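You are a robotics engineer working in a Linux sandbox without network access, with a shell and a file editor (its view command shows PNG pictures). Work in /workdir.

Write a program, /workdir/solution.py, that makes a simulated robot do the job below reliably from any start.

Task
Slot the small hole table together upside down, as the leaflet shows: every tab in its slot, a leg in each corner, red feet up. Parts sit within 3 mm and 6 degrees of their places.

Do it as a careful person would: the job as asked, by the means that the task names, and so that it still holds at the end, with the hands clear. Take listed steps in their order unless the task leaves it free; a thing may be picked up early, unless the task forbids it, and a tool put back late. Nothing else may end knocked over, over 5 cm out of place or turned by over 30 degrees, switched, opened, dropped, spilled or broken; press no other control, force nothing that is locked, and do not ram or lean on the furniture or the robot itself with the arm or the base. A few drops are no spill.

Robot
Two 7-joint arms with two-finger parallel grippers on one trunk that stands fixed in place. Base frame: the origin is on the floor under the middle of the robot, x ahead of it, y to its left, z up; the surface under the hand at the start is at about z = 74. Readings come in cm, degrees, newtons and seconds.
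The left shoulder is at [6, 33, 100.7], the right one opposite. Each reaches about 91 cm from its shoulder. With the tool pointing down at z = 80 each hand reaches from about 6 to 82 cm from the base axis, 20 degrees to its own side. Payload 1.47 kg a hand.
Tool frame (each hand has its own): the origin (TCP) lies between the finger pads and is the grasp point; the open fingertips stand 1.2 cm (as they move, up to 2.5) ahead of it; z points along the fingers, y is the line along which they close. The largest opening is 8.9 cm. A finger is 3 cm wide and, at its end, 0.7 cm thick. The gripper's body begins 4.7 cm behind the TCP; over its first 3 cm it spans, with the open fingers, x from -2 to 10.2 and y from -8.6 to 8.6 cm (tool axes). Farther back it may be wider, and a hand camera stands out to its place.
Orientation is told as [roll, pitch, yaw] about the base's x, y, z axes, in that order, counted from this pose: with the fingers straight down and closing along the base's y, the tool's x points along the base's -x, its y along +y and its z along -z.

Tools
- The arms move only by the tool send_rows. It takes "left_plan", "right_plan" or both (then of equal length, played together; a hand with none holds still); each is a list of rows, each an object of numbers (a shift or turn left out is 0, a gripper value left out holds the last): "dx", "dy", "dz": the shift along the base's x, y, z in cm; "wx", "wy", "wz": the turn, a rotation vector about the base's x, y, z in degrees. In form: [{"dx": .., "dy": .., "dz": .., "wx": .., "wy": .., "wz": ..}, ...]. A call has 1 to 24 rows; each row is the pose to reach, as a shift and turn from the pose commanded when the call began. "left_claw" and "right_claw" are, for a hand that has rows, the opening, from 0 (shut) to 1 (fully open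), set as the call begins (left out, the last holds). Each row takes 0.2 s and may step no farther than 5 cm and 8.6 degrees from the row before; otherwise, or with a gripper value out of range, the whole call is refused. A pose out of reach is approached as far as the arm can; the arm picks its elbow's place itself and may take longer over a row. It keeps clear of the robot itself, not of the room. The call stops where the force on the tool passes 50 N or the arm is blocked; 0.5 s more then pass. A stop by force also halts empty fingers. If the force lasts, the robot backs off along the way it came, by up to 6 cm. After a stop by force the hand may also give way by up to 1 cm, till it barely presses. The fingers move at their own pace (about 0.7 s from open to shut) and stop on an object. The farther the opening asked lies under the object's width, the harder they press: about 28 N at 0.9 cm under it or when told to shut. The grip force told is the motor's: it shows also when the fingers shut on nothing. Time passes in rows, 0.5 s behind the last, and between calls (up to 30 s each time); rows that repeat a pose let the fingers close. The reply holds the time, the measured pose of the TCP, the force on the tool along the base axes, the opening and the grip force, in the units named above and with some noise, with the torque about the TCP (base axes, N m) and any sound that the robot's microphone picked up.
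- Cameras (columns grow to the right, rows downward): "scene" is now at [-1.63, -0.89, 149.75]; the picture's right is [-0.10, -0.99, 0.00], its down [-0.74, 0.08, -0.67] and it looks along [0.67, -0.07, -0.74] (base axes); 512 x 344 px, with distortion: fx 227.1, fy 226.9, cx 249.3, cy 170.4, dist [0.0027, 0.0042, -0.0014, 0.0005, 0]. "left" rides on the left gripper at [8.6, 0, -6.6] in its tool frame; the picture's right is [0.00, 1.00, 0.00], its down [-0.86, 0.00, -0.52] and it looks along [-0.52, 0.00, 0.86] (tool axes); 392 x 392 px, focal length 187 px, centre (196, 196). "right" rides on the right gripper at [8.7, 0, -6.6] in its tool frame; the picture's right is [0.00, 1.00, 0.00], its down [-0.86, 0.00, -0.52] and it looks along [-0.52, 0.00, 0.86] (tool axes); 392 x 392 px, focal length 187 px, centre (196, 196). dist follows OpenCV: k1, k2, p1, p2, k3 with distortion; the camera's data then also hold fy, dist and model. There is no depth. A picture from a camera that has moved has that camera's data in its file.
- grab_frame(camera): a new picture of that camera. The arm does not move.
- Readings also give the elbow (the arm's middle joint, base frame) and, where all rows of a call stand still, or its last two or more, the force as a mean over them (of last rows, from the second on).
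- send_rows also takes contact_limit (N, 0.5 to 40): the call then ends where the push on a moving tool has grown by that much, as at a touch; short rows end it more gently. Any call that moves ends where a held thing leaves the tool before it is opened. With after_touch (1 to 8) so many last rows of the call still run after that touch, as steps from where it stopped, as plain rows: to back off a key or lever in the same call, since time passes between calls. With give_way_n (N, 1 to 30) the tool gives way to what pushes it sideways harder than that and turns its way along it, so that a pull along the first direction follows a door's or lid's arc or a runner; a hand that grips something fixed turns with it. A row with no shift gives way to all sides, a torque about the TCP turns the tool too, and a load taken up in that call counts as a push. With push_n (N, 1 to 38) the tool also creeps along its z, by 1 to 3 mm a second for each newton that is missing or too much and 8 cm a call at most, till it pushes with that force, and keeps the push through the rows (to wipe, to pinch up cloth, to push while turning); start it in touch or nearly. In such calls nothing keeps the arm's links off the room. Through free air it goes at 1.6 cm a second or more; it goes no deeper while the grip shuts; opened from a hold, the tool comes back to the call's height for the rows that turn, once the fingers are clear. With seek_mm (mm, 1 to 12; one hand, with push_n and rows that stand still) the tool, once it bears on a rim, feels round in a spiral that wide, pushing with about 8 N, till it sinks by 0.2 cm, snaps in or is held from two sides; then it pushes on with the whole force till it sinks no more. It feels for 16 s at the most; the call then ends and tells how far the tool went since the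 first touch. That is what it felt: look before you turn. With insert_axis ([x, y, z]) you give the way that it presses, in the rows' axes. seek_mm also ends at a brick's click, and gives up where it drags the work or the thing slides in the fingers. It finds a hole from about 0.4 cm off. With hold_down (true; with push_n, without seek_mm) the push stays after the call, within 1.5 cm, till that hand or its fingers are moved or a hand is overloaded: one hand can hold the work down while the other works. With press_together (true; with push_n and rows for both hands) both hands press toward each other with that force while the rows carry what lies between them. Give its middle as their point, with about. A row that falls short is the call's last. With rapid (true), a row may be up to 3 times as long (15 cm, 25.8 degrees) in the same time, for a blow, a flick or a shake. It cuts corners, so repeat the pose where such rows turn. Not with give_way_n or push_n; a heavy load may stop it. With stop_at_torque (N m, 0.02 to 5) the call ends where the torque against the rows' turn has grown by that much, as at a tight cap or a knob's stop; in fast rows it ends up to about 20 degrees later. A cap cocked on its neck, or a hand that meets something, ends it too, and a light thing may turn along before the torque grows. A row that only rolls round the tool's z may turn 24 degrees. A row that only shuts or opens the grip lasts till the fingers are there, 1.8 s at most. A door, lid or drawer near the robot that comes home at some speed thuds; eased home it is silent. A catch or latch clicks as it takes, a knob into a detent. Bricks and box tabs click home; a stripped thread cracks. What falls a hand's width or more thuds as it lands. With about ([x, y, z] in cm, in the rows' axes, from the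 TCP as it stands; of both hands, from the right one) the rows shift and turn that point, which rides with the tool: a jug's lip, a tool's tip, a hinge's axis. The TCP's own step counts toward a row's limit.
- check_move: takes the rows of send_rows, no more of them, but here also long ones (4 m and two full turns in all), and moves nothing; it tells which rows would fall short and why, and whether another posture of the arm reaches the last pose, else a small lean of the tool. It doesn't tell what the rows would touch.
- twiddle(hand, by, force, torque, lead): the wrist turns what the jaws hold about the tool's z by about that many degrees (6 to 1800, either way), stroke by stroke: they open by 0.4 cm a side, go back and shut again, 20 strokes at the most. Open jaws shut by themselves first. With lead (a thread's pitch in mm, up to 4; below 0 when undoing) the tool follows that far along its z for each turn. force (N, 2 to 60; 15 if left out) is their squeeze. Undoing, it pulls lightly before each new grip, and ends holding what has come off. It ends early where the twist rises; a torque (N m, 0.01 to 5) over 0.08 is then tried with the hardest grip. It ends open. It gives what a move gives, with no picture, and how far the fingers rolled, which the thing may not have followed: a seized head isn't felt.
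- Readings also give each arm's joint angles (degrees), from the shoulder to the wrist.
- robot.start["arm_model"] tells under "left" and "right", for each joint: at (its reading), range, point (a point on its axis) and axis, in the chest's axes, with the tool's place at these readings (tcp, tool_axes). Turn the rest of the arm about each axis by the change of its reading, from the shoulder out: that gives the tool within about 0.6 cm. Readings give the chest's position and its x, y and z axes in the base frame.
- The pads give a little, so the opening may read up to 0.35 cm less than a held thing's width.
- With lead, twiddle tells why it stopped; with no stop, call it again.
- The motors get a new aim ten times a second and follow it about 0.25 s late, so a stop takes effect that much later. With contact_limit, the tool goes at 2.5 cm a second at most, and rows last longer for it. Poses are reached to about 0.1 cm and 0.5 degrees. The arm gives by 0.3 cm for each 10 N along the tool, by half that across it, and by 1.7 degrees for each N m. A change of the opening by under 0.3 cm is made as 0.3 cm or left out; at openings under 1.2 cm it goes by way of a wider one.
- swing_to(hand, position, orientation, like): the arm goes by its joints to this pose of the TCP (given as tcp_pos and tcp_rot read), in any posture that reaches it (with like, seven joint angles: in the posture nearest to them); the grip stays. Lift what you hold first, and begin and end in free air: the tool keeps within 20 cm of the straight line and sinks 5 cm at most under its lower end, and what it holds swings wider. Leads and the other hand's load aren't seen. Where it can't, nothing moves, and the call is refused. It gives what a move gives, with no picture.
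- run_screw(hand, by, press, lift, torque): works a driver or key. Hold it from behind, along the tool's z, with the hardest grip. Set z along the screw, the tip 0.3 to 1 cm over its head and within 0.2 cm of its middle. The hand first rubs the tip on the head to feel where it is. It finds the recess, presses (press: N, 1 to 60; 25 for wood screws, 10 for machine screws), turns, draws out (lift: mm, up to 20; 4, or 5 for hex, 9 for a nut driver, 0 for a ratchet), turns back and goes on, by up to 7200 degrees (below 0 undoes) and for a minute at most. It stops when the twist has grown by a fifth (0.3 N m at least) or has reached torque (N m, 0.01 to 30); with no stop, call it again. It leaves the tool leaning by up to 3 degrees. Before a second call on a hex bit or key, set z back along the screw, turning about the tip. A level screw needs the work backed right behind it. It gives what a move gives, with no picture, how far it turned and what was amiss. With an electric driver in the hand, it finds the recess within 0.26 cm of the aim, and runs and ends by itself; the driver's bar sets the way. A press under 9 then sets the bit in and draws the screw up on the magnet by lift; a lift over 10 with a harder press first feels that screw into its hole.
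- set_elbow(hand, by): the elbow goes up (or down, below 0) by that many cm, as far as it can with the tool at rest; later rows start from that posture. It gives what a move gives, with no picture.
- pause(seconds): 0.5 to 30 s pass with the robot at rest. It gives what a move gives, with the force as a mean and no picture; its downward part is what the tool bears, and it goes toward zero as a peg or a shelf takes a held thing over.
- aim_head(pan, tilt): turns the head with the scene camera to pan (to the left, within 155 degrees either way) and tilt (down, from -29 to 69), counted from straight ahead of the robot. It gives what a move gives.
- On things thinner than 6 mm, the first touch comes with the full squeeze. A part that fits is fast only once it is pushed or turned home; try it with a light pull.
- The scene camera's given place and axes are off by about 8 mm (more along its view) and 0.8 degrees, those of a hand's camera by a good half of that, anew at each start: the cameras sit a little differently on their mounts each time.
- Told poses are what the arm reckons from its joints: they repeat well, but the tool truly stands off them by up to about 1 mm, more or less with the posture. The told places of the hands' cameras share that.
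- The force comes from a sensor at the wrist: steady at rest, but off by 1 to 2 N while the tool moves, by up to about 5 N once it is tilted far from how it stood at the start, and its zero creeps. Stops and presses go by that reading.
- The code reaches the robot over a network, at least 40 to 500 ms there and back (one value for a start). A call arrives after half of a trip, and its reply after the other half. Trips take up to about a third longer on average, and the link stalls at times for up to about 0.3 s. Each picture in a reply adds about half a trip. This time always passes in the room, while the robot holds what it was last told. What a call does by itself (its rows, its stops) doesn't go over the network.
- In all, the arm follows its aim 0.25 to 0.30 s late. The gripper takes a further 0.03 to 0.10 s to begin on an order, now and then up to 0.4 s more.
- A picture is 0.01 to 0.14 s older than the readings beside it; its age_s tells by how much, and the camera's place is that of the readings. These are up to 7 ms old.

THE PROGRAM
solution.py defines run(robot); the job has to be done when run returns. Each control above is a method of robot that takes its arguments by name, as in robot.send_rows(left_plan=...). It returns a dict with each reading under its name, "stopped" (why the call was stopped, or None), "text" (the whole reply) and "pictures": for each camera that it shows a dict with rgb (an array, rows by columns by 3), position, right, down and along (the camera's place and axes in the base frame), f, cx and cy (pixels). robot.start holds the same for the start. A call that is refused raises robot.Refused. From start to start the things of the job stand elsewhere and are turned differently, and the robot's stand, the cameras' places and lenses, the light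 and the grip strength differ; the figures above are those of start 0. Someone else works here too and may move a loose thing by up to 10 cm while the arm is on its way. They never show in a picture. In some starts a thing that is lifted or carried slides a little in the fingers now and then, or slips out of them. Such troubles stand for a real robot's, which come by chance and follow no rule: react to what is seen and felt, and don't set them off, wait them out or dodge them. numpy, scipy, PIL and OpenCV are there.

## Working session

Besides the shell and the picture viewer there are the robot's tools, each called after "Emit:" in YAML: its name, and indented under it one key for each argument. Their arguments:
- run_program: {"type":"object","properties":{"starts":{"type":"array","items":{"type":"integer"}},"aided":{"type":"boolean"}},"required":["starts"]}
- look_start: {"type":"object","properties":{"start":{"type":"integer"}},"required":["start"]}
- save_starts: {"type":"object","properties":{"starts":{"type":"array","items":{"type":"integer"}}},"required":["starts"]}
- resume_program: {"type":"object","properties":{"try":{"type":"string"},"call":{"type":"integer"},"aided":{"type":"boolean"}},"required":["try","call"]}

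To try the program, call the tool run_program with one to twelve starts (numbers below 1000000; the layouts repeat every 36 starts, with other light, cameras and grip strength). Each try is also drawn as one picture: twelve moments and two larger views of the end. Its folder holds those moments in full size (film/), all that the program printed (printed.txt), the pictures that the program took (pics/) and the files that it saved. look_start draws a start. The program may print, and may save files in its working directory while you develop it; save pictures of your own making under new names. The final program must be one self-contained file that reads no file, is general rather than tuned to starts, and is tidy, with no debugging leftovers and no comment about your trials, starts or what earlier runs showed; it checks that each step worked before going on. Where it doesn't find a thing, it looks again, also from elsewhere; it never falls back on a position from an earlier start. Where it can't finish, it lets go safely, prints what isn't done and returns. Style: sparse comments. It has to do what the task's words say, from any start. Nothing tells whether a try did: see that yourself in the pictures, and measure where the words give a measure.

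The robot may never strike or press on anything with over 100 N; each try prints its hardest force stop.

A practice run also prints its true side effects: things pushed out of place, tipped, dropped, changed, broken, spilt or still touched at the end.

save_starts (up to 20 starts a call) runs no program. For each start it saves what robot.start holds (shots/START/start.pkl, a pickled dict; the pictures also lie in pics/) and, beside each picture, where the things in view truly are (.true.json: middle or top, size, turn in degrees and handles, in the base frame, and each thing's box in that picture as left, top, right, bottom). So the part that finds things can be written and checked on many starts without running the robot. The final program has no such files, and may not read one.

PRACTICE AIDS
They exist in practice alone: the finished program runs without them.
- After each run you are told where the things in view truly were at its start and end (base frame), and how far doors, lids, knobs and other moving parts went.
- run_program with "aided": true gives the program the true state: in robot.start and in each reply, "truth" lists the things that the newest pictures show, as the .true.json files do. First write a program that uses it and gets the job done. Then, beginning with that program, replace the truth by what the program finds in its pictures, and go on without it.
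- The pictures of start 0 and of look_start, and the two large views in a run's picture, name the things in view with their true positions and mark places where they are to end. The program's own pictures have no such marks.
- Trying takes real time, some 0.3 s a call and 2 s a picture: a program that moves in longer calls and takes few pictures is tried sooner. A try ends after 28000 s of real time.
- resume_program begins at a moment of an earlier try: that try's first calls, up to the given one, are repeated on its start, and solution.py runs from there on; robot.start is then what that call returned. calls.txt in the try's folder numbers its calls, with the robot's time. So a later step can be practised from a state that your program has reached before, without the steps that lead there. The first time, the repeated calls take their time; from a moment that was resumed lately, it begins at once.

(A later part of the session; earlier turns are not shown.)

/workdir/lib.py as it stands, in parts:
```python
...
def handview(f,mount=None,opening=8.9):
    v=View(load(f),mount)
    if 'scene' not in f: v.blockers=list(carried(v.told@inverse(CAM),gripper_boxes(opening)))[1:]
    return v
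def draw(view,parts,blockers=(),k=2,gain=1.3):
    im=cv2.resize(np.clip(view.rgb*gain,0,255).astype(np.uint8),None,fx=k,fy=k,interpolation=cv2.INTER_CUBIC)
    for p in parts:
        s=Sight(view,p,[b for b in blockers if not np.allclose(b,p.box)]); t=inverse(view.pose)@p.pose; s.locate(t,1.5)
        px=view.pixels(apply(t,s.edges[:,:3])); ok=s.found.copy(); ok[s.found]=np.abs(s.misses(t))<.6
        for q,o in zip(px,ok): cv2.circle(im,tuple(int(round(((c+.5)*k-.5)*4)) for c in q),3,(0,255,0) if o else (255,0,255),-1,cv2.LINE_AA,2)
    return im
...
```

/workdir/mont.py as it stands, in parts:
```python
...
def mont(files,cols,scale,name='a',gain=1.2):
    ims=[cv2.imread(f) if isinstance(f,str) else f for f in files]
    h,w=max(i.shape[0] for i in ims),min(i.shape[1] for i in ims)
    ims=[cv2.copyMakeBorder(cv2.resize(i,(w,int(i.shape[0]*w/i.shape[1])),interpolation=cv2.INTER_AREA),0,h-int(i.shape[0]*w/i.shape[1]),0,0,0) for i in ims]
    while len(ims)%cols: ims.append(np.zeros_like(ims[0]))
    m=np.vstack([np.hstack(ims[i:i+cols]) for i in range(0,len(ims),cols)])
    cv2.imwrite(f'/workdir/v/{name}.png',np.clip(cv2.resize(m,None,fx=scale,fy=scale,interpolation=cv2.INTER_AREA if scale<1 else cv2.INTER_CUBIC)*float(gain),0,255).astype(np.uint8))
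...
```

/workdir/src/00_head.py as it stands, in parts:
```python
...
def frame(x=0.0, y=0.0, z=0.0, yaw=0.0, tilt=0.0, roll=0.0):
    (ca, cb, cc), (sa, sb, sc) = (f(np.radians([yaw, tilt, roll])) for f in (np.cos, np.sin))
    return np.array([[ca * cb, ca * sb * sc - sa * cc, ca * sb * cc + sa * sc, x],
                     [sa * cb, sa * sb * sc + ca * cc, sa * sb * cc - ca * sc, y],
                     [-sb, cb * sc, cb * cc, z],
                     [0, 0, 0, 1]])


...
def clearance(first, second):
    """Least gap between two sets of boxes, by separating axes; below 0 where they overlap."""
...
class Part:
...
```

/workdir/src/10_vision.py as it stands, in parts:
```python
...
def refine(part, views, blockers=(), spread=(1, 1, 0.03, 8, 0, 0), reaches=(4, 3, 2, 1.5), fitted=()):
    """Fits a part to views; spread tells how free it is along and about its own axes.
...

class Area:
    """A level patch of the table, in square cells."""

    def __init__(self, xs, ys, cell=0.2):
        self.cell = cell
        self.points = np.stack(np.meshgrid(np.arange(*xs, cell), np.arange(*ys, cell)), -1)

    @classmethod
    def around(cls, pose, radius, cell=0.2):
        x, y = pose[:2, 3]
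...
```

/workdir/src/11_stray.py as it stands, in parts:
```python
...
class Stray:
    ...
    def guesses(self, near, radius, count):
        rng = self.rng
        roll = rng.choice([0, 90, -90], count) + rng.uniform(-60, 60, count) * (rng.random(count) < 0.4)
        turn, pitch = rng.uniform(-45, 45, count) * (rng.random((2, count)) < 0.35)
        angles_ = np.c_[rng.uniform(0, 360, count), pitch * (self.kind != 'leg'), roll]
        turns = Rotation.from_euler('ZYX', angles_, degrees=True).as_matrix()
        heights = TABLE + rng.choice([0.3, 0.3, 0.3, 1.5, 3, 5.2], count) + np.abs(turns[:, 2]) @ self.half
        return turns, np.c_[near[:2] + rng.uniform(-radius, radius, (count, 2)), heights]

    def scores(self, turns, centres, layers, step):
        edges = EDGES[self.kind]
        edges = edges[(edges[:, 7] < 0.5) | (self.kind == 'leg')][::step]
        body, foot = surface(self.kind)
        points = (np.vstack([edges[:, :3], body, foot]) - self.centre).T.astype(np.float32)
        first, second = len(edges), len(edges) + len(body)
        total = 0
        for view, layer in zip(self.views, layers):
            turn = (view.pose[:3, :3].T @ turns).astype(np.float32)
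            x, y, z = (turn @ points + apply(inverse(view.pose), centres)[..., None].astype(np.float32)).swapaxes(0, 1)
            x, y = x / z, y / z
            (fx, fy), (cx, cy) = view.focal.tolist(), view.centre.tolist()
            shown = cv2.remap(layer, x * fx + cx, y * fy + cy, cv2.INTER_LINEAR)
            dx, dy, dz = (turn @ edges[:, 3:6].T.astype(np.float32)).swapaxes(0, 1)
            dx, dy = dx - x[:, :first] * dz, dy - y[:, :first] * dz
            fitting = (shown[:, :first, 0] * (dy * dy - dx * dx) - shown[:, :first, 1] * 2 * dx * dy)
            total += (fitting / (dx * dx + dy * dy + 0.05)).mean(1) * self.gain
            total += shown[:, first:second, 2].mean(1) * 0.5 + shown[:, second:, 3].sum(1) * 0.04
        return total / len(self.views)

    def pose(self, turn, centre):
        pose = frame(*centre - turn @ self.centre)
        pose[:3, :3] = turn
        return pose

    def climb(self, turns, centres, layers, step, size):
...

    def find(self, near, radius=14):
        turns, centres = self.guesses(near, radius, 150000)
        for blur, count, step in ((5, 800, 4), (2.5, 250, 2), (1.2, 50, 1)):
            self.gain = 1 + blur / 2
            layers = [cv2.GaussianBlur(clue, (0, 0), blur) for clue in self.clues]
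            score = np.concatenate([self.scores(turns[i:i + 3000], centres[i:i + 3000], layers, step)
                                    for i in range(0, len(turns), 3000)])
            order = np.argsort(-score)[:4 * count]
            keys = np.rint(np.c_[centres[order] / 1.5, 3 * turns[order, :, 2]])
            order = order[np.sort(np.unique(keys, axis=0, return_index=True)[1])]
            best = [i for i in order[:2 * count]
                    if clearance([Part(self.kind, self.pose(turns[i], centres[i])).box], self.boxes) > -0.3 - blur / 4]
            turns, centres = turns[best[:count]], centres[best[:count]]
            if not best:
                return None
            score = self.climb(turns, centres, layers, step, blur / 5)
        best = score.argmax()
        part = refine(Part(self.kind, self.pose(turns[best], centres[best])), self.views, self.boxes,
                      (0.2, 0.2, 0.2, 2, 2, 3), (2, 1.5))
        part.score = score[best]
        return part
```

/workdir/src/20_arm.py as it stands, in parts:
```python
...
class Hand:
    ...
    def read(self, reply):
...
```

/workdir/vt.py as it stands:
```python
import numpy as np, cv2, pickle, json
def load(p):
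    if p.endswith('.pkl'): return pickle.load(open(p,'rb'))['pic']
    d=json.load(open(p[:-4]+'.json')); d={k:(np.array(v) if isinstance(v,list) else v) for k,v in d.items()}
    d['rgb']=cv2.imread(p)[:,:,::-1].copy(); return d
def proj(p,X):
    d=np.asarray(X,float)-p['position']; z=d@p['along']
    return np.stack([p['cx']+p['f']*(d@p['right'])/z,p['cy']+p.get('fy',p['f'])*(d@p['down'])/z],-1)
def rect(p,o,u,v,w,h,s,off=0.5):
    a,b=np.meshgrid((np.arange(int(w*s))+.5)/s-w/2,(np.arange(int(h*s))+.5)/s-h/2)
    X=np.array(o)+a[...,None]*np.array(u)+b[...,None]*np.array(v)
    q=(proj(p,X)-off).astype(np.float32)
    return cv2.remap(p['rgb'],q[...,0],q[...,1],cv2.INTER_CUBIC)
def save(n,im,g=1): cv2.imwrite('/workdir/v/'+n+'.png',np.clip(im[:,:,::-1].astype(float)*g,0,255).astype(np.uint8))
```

```bash
cd /workdir && cat devtail.py lib.py mont.py e4.py t9.py t7.py; ls runs runs/021* | head -120; du -sh runs
```

```text
# ---- dev helpers
import pickle
np.set_printoptions(precision=2,suppress=True,linewidth=200)
LOG=open('log.txt','a',buffering=1)
def log(*a): print(*a,file=LOG)
def show(p): return np.r_[p[:3,3],angles(p)]
def keep(name,o): pickle.dump(o,open(name+'.pkl','wb'))
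def hs(h,tag=''): log(tag,show(h.pose),'F',h.force,'T',h.torque,'w',h.width,(h.stopped or '')[:110])
def slim(v): return dict(v.__dict__,rgb=v.rgb.astype(np.uint8),mount=v.mount.copy(),directions=None)
STASH=[0]
def stash(job,hand,view):
    STASH[0]+=1
    keep('look%03d'%STASH[0],dict(view=slim(view),plate=job.plate.pose,fitted=list(job.fitted),loose=[(p.kind,p.pose) for p in job.loose],held=hand.held and (hand.held.kind,hand.held.pose),hand=hand.pose))
import copy
RESUME=None
class Counted:
    def __init__(s,r,n=0): s.r,s.n,s.start,s.Refused=r,n,r.start,r.Refused
    def __getattr__(s,k):
        f=getattr(s.r,k)
        def g(**a):
            s.n+=1; s.hook(k,a); return f(**a)
        return g
    def hook(s,k,a): pass
def bare(p): return p and (p.kind,p.pose.copy())
def checkpoint(j):
    n=j.robot.n; log('== call',n)
    keep('state%04d'%n,dict(n=n,start={k:j.robot.start[k] for k in j.robot.start if k!='pictures'},plate=bare(j.plate),fitted=list(j.fitted),loose=[bare(p) for p in j.loose],racks=[bare(p) for p in j.racks],
        area=j.area.__dict__,room=j.room,hands=[dict({k:v for k,v in h.__dict__.items() if k!='robot'},held=bare(h.held)) for h in j.hands]))
def restore(robot,f):
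    d=pickle.load(open(f,'rb')); robot.start=d['start']; robot.n=d['n']; j=Job(robot)
    j.plate=Part(*d['plate']); j.fitted=d['fitted']; j.loose=[Part(*p) for p in d['loose']]; j.racks=[Part(*p) for p in d['racks']]
    j.area=Area.__new__(Area); j.area.__dict__=d['area']; j.room=d['room']
    for h,v in zip(j.hands,d['hands']): h.__dict__.update(v); h.held=h.held and Part(*h.held)
    return j
def make_job(robot):
    robot=Counted(robot)
    return restore(robot,RESUME) if RESUME else Job(robot)
import glob,json,pickle,time,os,sys
for f in sorted(glob.glob('/workdir/src/[0-3]*.py')): exec(compile(open(f).read(),f,'exec'))
np.set_printoptions(precision=2,suppress=True,linewidth=200)
from vt import load,save
CAM=frame(-8.6,0,6.6)@np.array([[0,.856,.517,0],[1,0,0,0],[0,.517,-.856,0],[0,0,0,1]])
def handview(f,mount=None,opening=8.9):
    v=View(load(f),mount)
    if 'scene' not in f: v.blockers=list(carried(v.told@inverse(CAM),gripper_boxes(opening)))[1:]
    return v
def draw(view,parts,blockers=(),k=2,gain=1.3):
    im=cv2.resize(np.clip(view.rgb*gain,0,255).astype(np.uint8),None,fx=k,fy=k,interpolation=cv2.INTER_CUBIC)
    for p in parts:
        s=Sight(view,p,[b for b in blockers if not np.allclose(b,p.box)]); t=inverse(view.pose)@p.pose; s.locate(t,1.5)
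        px=view.pixels(apply(t,s.edges[:,:3])); ok=s.found.copy(); ok[s.found]=np.abs(s.misses(t))<.6
        for q,o in zip(px,ok): cv2.circle(im,tuple(int(round(((c+.5)*k-.5)*4)) for c in q),3,(0,255,0) if o else (255,0,255),-1,cv2.LINE_AA,2)
    return im
def show(p): return np.r_[p[:3,3],angles(p)]
def unslim(d):
    v=View.__new__(View); v.__dict__.update(d); v.rgb=v.rgb.astype(np.float32); v.directions=directions(v.rgb); return v
def pk(f): return pickle.load(open(f,'rb'))
def log(*a): print(*a)
def keep(*a): pass
def slim(v): return None
class FakeRobot:
    def __init__(s,n=0): s.start=pk(f'/workdir/shots/{n}/start.pkl')
def layout(n):
    th={}
    for c in ['scene','left','right']:
        for t in json.load(open(f'/workdir/shots/{n}/pics/000_{c}.true.json'))['things']: th[(t['name'],tuple(t['centre']))]=t
    J=Job(FakeRobot(n))
    for (nm,c),t in th.items():
        if 'hole plate' in nm: J.plate=Part('plate',frame(c[0],c[1],74.6,t['yaw']))
        elif 'tube leg' in nm: J.loose.append(Part('leg',frame(c[0],c[1],85,t['yaw'])))
        elif nm in STRIPS: J.loose.append(Part(nm,frame(c[0],c[1],79.4,t['yaw']))); J.racks.append(J.loose[-1])
    rx=J.racks[0].pose[0,3]; yc=min(p.pose[1,3] for p in J.racks if p.kind=='long apron')-17.4
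    J.area=Area.around(J.plate.pose,50,.5); P=J.area.points
    J.room=np.clip(np.minimum(np.minimum(P[...,0]-(rx-25),rx+18-P[...,0]),np.minimum(P[...,1]-(yc-45),yc+36-P[...,1])),0,99)
    return J
def stash(*a): pass
def checkpoint(*a): pass
import sys,glob,cv2,numpy as np
def mont(files,cols,scale,name='a',gain=1.2):
    ims=[cv2.imread(f) if isinstance(f,str) else f for f in files]
    h,w=max(i.shape[0] for i in ims),min(i.shape[1] for i in ims)
    ims=[cv2.copyMakeBorder(cv2.resize(i,(w,int(i.shape[0]*w/i.shape[1])),interpolation=cv2.INTER_AREA),0,h-int(i.shape[0]*w/i.shape[1]),0,0,0) for i in ims]
    while len(ims)%cols: ims.append(np.zeros_like(ims[0]))
    m=np.vstack([np.hstack(ims[i:i+cols]) for i in range(0,len(ims),cols)])
    cv2.imwrite(f'/workdir/v/{name}.png',np.clip(cv2.resize(m,None,fx=scale,fy=scale,interpolation=cv2.INTER_AREA if scale<1 else cv2.INTER_CUBIC)*float(gain),0,255).astype(np.uint8))
if __name__=='__main__': mont(sys.argv[3:],int(sys.argv[1]),float(sys.argv[2]))

import random
def run(robot):
    job=make_job(robot); job.unfold(); job.survey()
    rng=random.Random(int(job.plate.pose[0,3]*1000))
    pre=rng.choice([0,2,2,4,4,6,8])
    order=[k for k in STEPS for _ in STEPS[k]]
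    try:
        for k in order[:pre]: job.advance(k)
        kinds=[order[pre]]+([order[pre+1]] if pre<8 else ['leg'])+['leg','leg']
        for k in kinds:
            parts=[p for p in job.loose if p.kind==k and not hasattr(p,'score')]
            pairs=[q for q in job.pairing([job.ways_to_hold(p) for p in parts],job.open_seats(k),job.plate.pose)[1] if q[1] and not q[1].blocking]
            if not pairs: continue
            seat,plan=rng.choice(pairs); h=plan.hand
            job.take(plan)
            mv=h.move
            def move(*goals,**o):
                poses=h.way(h.pose,goals[0],2.5)
                if np.hypot(*(goals[0]-h.pose)[:2,3])>3:
                    j=rng.randrange(1,len(poses)); h.aim=h.pose; h.play(poses[:j]); part=h.load(); h.held=None
                    h.play(poses[j:j+2]+poses[j:j+2][-1:],part.thickness+1.5); raise Lost(part,'x')
                return mv(*goals,**o)
            h.move=move
            try: job.travel(h,shifted(plan.end,z=RIMS[k][0]+1.6)@inverse(h.held.pose))
            except Lost as e: part=e.part
            del h.move
            log('DROP',k,show(part.pose))
            h.move(shifted(h.pose,z=10),opening=8.9)
            job.search(k,part.pose[:3,3])
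    except Trouble as e: log('GAVE UP',e)
from lib import *
from mont import mont
import re
files=[f for a in sys.argv[3:] for f in sorted(glob.glob(a))]
sel=[int(i) for i in sys.argv[2].split(',')] if sys.argv[2]!='all' else range(len(files))
ims=[]
for i in sel:
    f=files[i]; d=pk(f); V=[unslim(v) for v in d['views']]; known=[Part(*p) for p in d['known']]
    J=Job(FakeRobot()); R=os.path.dirname(f); J.room=pk(R+'/survey.pkl')['room']
    m=[l for l in open(R+'/log.txt') if l.startswith('mount')][-1]; c=[float(a) for a in re.findall(r'\[(.*?)\]',m)[1].split()]
    J.area=Area.around(frame(*c[:2]),50,.5)
    if '021' in f: known=[k for k in known if k.kind=='plate' or (abs(angles(k.pose)[1:]).max()<1e-3)]+[Part(*q) for q in EXTRA.get(R,[])] if 'EXTRA' in globals() else [k for k in known if abs(angles(k.pose)[1:]).max()<1e-3]
    else: pass
    if i==sel[0] or R!=lastR: prev=[]
    lastR=R
    t=time.time(); S=Stray(d['kind'],V,known+(prev if '021' in f else []),J.on_table); p=S.find(d['spot'])
    if p: prev.append(p)
    c=p.box[:3,3] if p else d['spot']
    print(i,f[5:-4].replace('_start','/').replace('/search',':'),d['kind'],*([c.round(1),angles(p.pose).round(),round(p.score,2),round(p.support,2),[s.count for s in p.sights]] if p else [None]),f'{time.time()-t:.0f}s')
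    k=int(sys.argv[1]); k=max(range(len(V)),key=lambda j:p.sights[j].count) if k<0 and p else min(k,len(V)-1); v=V[k]
    im=draw(v,[p] if p else [],[k.box for k in known],k=2,gain=1.6)
    x,y=np.clip((v.project(c)*2).astype(int),200,584); im=np.ascontiguousarray(im[y-200:y+200,x-200:x+200,::-1]); cv2.putText(im,str(i),(5,25),0,1,(0,255,255),2); ims.append(im)
mont(ims,5,.7,gain=1)
from lib import *
out=[]
for n in range(36):
    J=layout(n); t=time.time(); w=J.working_place(); m=sum(J.pairing([J.ways_to_hold(p) for p in J.loose if p.kind==k],J.open_seats(k),w,False)[0] for k in STRIPS)
    blocked=[p.kind for p in J.loose if not list(J.ways_to_hold(p))]
    sw=[Part('plate',shifted(J.plate.pose,*(w-J.plate.pose)[:2,3]*s)).box for s in (.2,.4,.6,.8,1)]
    p=show(J.plate.pose); d=(w-J.plate.pose)[:2,3]
    out.append(f"{n}:{p[0]:.0f},{p[1]:.0f},{p[3]:.0f}>{d[0]:.0f},{d[1]:.0f} m{m:.1f} p{sum(clearance(sw,[l.box])<2 for l in J.loose if l.kind=='leg')}{blocked or ''} {time.time()-t:.0f}s")
print(' | '.join(out))
runs:
003_start1
004_start11
005_start15
006_start18
007_start18
008_start18
009_start14
010_start14
011_start14
012_start15
012_start18
012_start2
012_start27
012_start30
012_start39
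012_start41
012_start42
012_start43
012_start48
012_start49
012_start51
013_start0
013_start33
014_start2
014_start27
015_start2
016_start2
017_start2
018_start2
019_start0
019_start15
019_start2
019_start41
020_start0
020_start15
021_start14
021_start2
021_start23
021_start24
021_start30
021_start7

runs/021_start14:
calls.txt
film
film.png
log.txt
pics
printed.txt
search0066.pkl
search0084.pkl
search0105.pkl
search0121.pkl
solution.py
survey.pkl

runs/021_start2:
calls.txt
film
film.png
log.txt
look001.pkl
look002.pkl
look003.pkl
look004.pkl
look005.pkl
look006.pkl
pics
printed.txt
search0129.pkl
search0151.pkl
search0171.pkl
search0188.pkl
solution.py
state0047.pkl
state0079.pkl
survey.pkl

runs/021_start23:
calls.txt
film
film.png
log.txt
look001.pkl
look002.pkl
look003.pkl
look004.pkl
look005.pkl
look006.pkl
pics
printed.txt
search0138.pkl
search0160.pkl
search0178.pkl
search0196.pkl
solution.py
state0047.pkl
state0079.pkl
survey.pkl

runs/021_start24:
calls.txt
film
film.png
log.txt
look001.pkl
look002.pkl
look003.pkl
look004.pkl
look005.pkl
look006.pkl
look007.pkl
look008.pkl
look009.pkl
pics
printed.txt
solution.py
state0047.pkl
state0079.pkl
671M	runs
```

View /workdir/start0/pics/000_scene.png

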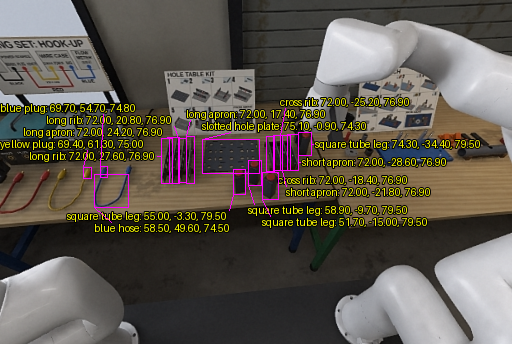

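```bash
cd /workdir && tail -12 runs/021_start24/log.txt; ls runs/021_start24/pics | tail -4; head -30 runs/021_start24/log.txt
```

```text
      [ 0.04 -0.02  2.56  0.    0.06 -0.17] F [-0.11 -0.09 -0.2 ] T [ 0.06  0.01 -0.04] aim 2.5 
      [-0.03 -0.03  2.07  0.    0.06 -0.17] F [-0.35 -0.47 -0.4 ] T [ 0.1  -0.   -0.05] aim 2.0 
      [ 0.01 -0.02  0.79  0.    0.06 -0.17] F [-0.4   0.04 -0.6 ] T [ 0.04  0.01 -0.03] aim 0.75 
      [-0.    0.    0.27  0.    0.06 -0.17] F [ 0.   0.  -0.2] T [ 0.04  0.03 -0.03] aim 0.25 
      [-0.   -0.    0.01  0.    0.16 -0.17] F [-0.21 -0.08  0.  ] T [ 0.04  0.01 -0.02] aim -0.02 
      [-0.03 -0.02  0.01  0.    0.16 -0.17] F [0.08 0.8  4.7 ] T [ 0.03 -0.07  0.01] aim -0.28 
   plate [62.82  5.63 74.6  95.96] 0.94 438
   FITTED cross rib [ 0.02  0.01  0.03 -0.04 -0.05 -0.  ] 0.89 92
== call 146
take cross rib left [  61.91  -13.27   79.39 -179.95] grasp [ 0. 25.] merit 0.0
   seen [-0.03 -0.03  0.    0.  ] 0.44 37 F [ 0.1 -0.1 -0.3]
GAVE UP the cross rib was no longer there
173_right.json
173_right.png
178_left.json
178_left.png
mount [ 0.02  0.07 -0.18 -0.12 -0.2  -0.35] [62.84  5.37 74.65 96.01 -0.    0.  ] 0.9508620689655173 6
mount [-0.27 -0.34  1.04  0.25  0.08 -0.24] [62.83  5.66 74.62 95.92 -0.    0.  ] 0.9707022834984921 6
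leg [44.94 -1.44 85.01 78.68] 0.54
leg [ 41.52 -12.72  84.99  16.68] 0.67
leg [ 68.97 -29.7   85.    44.74] 0.72
leg [ 47.74 -26.63  84.99  74.81] 0.83
cross rib [ 61.92 -20.06  79.4    0.07] 0.64
short apron [ 61.91 -16.67  79.39   0.06] 0.71
long apron [61.88 29.06 79.38  0.07] 0.68
short apron [ 61.93 -23.48  79.39   0.1 ] 0.71
long rib [61.89 25.66 79.38  0.09] 0.65
long apron [61.9  22.26 79.37  0.07] 0.54
cross rib [ 61.91 -13.27  79.39   0.05] 0.7
long rib [61.88 32.45 79.4   0.07] 0.84
== call 47
take long rib left [  61.89   25.66   79.38 -179.91] grasp [ 0. 25.] merit 0.0
   seen [-0.05 -0.03 -0.    0.05] 0.98 85 F [ 0.   0.3 -0.2]
   seen [ 0.02  0.03  0.   -0.04] 0.9 55 F [ 0.   0.  -0.1]
   gripped [  61.96   25.75   78.8  -180.     24.9    -0.3 ] F [ 0.1  0.8 -0.3] T [ 0.03  0.07 -0.02] w 0.39 
   grip [-0.15  0.11  0.    0.06  0.07 -0.  ] 0.89 47
   plate [62.82  5.4  74.65 96.13] 0.93 293
   miss [ 0.15  0.08  0.11 -0.72  0.27 -0.09]
   down [58.88  5.22 79.06 95.3  25.1   0.  ] F [ 0.3  0.2 -2.4] T [-0.03  0.03  0.  ] w 0.39 stopped in row 15 (left hand): the force on the tool changed by as much as was asked; the commanded pose now l
   SAG 0.04
   grip [-0.01 -0.01  0.   -0.13  0.04  0.  ] 0.91 48
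   plate [62.82  5.43 74.65 96.11] 0.9 276
   miss [-0.01 -0.06 -0.   -0.33 -0.19 -0.09]
      [-0.01  0.02  1.22  0.17 -0.19 -0.09] F [0.02 0.2  0.  ] T [0.03 0.01 0.  ] aim 1.2 
      [-0.02  0.02  0.78  0.17 -0.19 -0.09] F [-0.17  0.32  0.1 ] T [ 0.02 -0.01  0.01] aim 0.75 
      [ 0.02 -0.02  0.24  0.17 -0.19 -0.09] F [-0.22 -0.18  0.  ] T [ 0.02  0.03 -0.03] aim 0.25 
```

View /workdir/runs/019_start2/film.png

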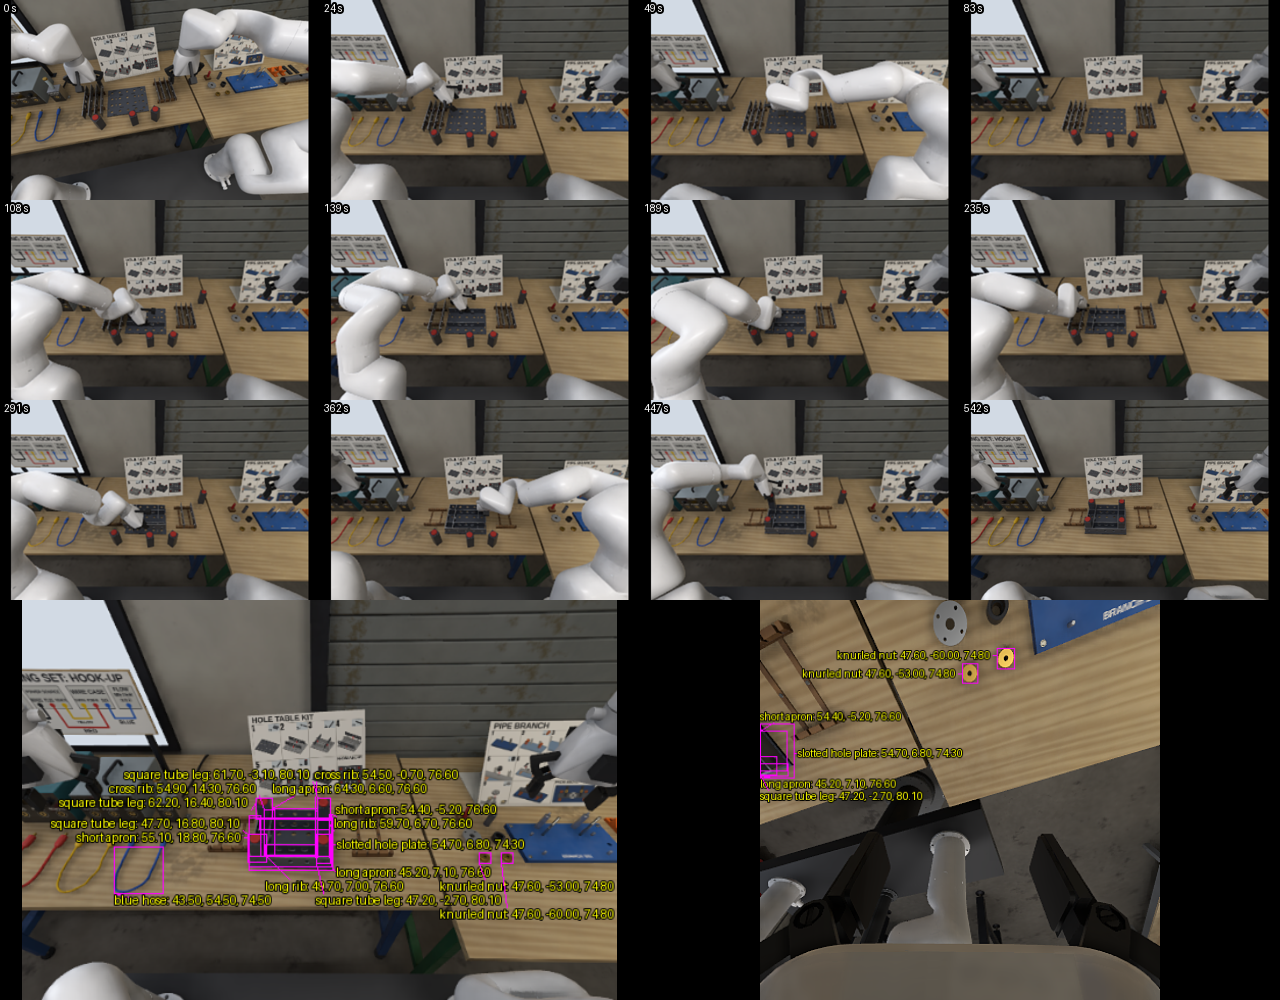

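```bash
cd /workdir && cat > t10.py <<'E'
from lib import *
from mont import mont
v=handview('runs/021_start24/pics/178_left.png',np.array([ 0.02,0.07,-0.18,-0.12,-0.2,-0.35]),2.2)
p=Part('cross rib',frame(61.91,-13.27,79.39,-179.95))
s=refine(p,[v],(),(0.4,0.4,0.01,3,0,0)); print(s.support,s.count)
mont([draw(v,[],k=2,gain=1.6)[...,::-1],draw(v,[s],k=2,gain=1.6)[...,::-1]],2,.8,gain=1)
E
python3 t10.py; grep -h "seen" runs/019*/log.txt runs/020*/log.txt runs/021*/log.txt | awk '{for(i=1;i<=NF;i++) if($i=="F") printf "%s/%s ", $(i-2), $(i-1)}'
```

```text
0.44047619047619047 37
0.82/59 0.76/55 0.75/54 0.82/59 0.86/62 0.71/51 0.69/128 0.6/89 0.97/179 0.95/141 0.89/83 0.88/132 0.77/103 0.9/103 0.84/112 0.84/96 0.93/87 0.85/60 0.93/87 0.8/57 0.9/70 0.71/45 0.82/64 0.76/48 0.93/80 0.89/56 0.87/67 0.81/48 0.94/60 0.82/42 0.88/56 0.91/41 0.69/50 0.76/55 0.74/53 0.85/61 0.72/52 0.78/56 0.76/55 0.65/47 0.94/76 0.9/53 0.98/167 0.93/55 0.91/71 0.69/41 0.85/61 0.76/55 0.76/55 0.71/51 0.83/60 0.72/52 0.63/116 0.66/98 0.91/82 0.87/55 0.55/101 0.57/86 0.92/77 0.68/47 0.89/75 0.62/43 0.66/131 0.65/96 0.7/139 0.6/90 1.0/64 0.94/46 0.93/55 0.87/41 0.85/61 0.68/49 0.82/59 0.75/54 0.76/55 0.71/51 0.04/3 0.95/175 0.93/62 0.89/163 0.9/60 0.86/118 0.94/107 0.86/67 0.82/94 0.96/190 0.86/132 0.94/82 0.9/55 0.86/154 0.8/49 0.76/55 0.58/42 0.69/50 0.69/50 0.96/90 0.81/56 0.9/85 0.76/54 0.92/72 0.7/44 0.87/68 0.66/43 0.72/52 0.61/44 0.83/60 0.75/54 0.98/166 0.98/133 0.9/150 0.69/94 0.93/122 0.88/93 0.87/114 0.47/48 0.81/58 0.65/47 0.83/60 0.81/58 0.98/85 0.9/55 0.87/76 0.85/119 0.88/115 0.56/64 0.44/37 0.9/157 0.93/130 0.91/79 0.82/50 0.75/101 0.8/51 0.81/63 0.76/86 0.95/75 0.96/141 0.95/176 0.95/56 0.6/43 0.62/45 0.78/56 0.74/53 0.99/183 0.88/61 0.86/159 0.87/133 0.87/73 0.74/51 0.89/75 0.73/47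 0.88/63 0.88/63 0.82/59 0.83/60 
```

View /workdir/v/a.png

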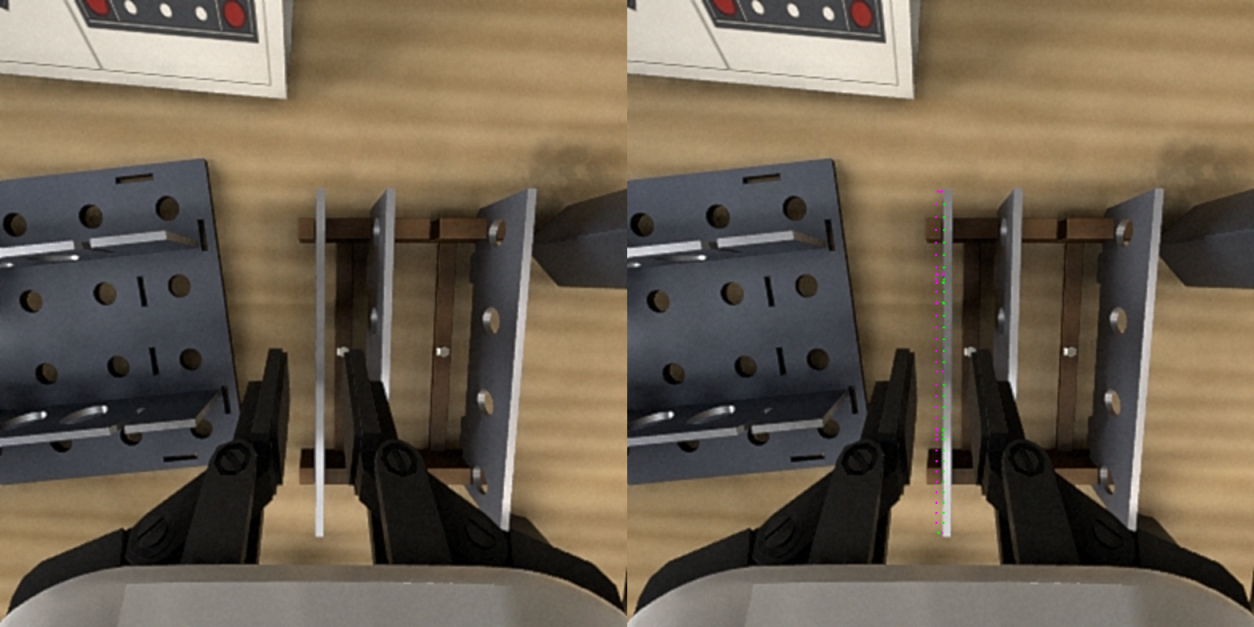

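```bash
cd /workdir && cp -r src src_v3 && python3 - <<'E'
import re
s=open('src/10_vision.py').read()
s=s.replace('''class Area:
    """A level patch''','''def refit(part, views, blockers, spread, reaches=(4, 3, 2, 1.5)):
    """Fits a part from several starts, since neighbouring edges are easily taken for each other."""
    starts = [(0, 0), (0, 0.35), (0, -0.35)] + [(0.35, 0), (-0.35, 0)] * (part.kind == 'leg')
    return max((refine(Part(part.kind, part.pose @ frame(*start)), views, blockers, spread, reaches) for start in starts),
               key=lambda seen: seen.count)


class Area:
    """A level patch''')
open('src/10_vision.py','w').write(s)
s=open('src/11_stray.py').read()
a=s.index('    def find(self')
s=s[:a]+'''    def candidates(self, near, radius):
        turns, centres = self.guesses(near, radius, 150000)
        for blur, count, step in ((5, 800, 4), (2.5, 250, 2), (1.2, 60, 1)):
            layers = [cv2.GaussianBlur(clue, (0, 0), blur) * np.float32([1 + blur / 2] * 2 + [1, 1]) for clue in self.clues]
            score = np.concatenate([self.scores(turns[i:i + 3000], centres[i:i + 3000], layers, step)
                                    for i in range(0, len(turns), 3000)])
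            best = self.distinct(turns, centres, score, count, 0.3 + blur / 4)
            if not best:
                return []
            turns, centres = turns[best], centres[best]
            score = self.climb(turns, centres, layers, step, blur / 5)
        return [(self.part(turns[i], centres[i]), score[i]) for i in self.distinct(turns, centres, score, 8, 0.6)]

    def distinct(self, turns, centres, score, count, overlap):
        """The best guesses that differ from each other and don't lie inside known parts."""
        order = np.argsort(-score)[:4 * count + 60]
        keys = np.rint(np.c_[centres[order] / 1.5, 3 * turns[order, :, 2]])
        order = order[np.sort(np.unique(keys, axis=0, return_index=True)[1])][:2 * count + 30]
        return [i for i in order if clearance([self.part(turns[i], centres[i]).box], self.boxes) > -overlap][:count]

    def settle(self, part):
        """Fits the part closely: square to the table if it looks so, else at any slant."""
        free = refit(part, self.views, self.boxes, (0.3, 0.3, 0.3, 3, 3, 4))
        free = refine(free, self.views, self.boxes, (0.2, 0.2, 0.2, 2, 2, 3), (2, 1.5))
        up = free.pose[2, :3]
        axis = np.round(up)
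        if up @ axis < np.cos(np.radians(10)) or np.abs(axis).sum() != 1:
            return free
        level = frame()
        level[:3, :3] = Rotation.from_rotvec(np.cross(axis, up)).as_matrix()
        level = free.pose @ frame(*self.centre) @ level @ frame(*-self.centre)
        level = refit(Part(part.kind, level), self.views, self.boxes, (0.3, 0.3, 0.3, *3 * np.abs(axis[::-1])))
        return level if level.count > 0.93 * free.count else free

    def find(self, near, radius=14):
        found = []
        for part, score in self.candidates(near, radius):
            part = self.settle(part)
            part.score = score
            found.append(part)
        self.found = found
        return max(found, key=lambda part: part.score * part.support ** 2, default=None)
'''
s=s.replace(".mean(1) * self.gain",".mean(1)")
s=s.replace('''    def pose(self, turn, centre):
        pose = frame(*centre - turn @ self.centre)
        pose[:3, :3] = turn
        return pose''','''    def part(self, turn, centre):
        pose = frame(*centre - turn @ self.centre)
        pose[:3, :3] = turn
        return Part(self.kind, pose)''')
s=s.replace('''        turn, pitch = rng.uniform(-45, 45, count) * (rng.random((2, count)) < 0.35)
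        angles_ = np.c_[rng.uniform(0, 360, count), pitch * (self.kind != 'leg'), roll]
        turns = Rotation.from_euler('ZYX', angles_, degrees=True).as_matrix()''','''        tilt = rng.uniform(-45, 45, count) * (rng.random(count) < 0.35) * (self.kind != 'leg')
        turns = Rotation.from_euler('ZYX', np.c_[rng.uniform(0, 360, count), tilt, roll], degrees=True).as_matrix()''')
open('src/11_stray.py','w').write(s)
E
python3 t9.py -1 all 'runs/021*/search*'
```

```text
0 021/14:0066 long rib [57.9 13.2 74.9] [145.   0. -90.] 0.64 0.65 [48, 89, 72] 3s
1 021/14:0084 long rib [59.8 31.1 77.8] [-178.   -2.  -49.] 0.8 0.75 [77, 113, 60] 3s
2 021/14:0105 leg [ 82.2 -29.5  76. ] [ 47.   0. -90.] 1.28 0.73 [54, 44, 33, 60] 4s
3 021/14:0121 leg [47.6  6.7 76.4] [169.   1. -83.] 1.21 0.78 [39, 44] 2s
4 021/2:0129 cross rib [ 56.6 -17.7  78.3] [-0.  0.  0.] 0.71 0.84 [65, 78, 59] 3s
5 021/2:0151 cross rib [55.3 -3.2 79.4] [176.   0.  90.] 0.5 0.7 [47, 61, 34, 49] 3s
6 021/2:0171 leg [ 73.5 -19.8  76. ] [ 89.   0. -90.] 0.99 0.59 [51, 26, 49, 42] 4s
7 021/2:0188 leg [35.6  4.4 75.8] [104.   2. -90.] 1.03 0.71 [39, 43] 2s
8 021/23:0138 cross rib [65.  -0.2 74.7] [-175.   -1.   80.] 0.7 0.56 [15, 47, 40, 38] 3s
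9 021/23:0160 cross rib [61.2  0.4 75.8] [-12.  -5.  90.] 0.61 0.63 [46, 67, 35, 50] 3s
10 021/23:0178 leg [ 63.6 -10.9  77.4] [-68.  66. 115.] 0.92 0.55 [35, 21, 30] 2s
11 021/23:0196 leg [54.8 24.1 79.4] [81.  0.  0.] 1.0 0.71 [63, 24, 44] 3s
12 021/30:0199 long apron [57.2 31.8 78.4] [ 0.  0. -0.] 0.98 0.91 [139, 83, 128] 3s
13 021/30:0216 long apron [57.6 25.8 76.5] [180.  -0.  -0.] 0.85 0.86 [118, 86, 133] 3s
14 021/30:0233 leg [44.4 -1.8 77.6] [-178.   64.   80.] 1.02 0.63 [40, 39] 2s
15 021/30:0254 leg [63.9  3.  84.5] [167.  -0.   0.] 0.51 0.7 [47, 26, 56, 51] 4s
16 021/7:0131 cross rib [ 61.8 -13.2  76.5] [-174.    0.   -0.] 0.84 0.87 [105, 130, 103, 90] 3s
17 021/7:0149 cross rib [ 61.7 -20.3  78.3] [-178.    0.    0.] 0.96 0.97 [78, 78, 100] 2s
18 021/7:0170 leg [49.4  3.4 80. ] [ 5.  0. -0.] 0.52 0.67 [54, 25, 43, 50] 4s
19 021/7:0190 leg [59.9 -0.6 78.7] [98.  0. 61.] 0.39 0.61 [40, 36, 29, 38] 3s
```

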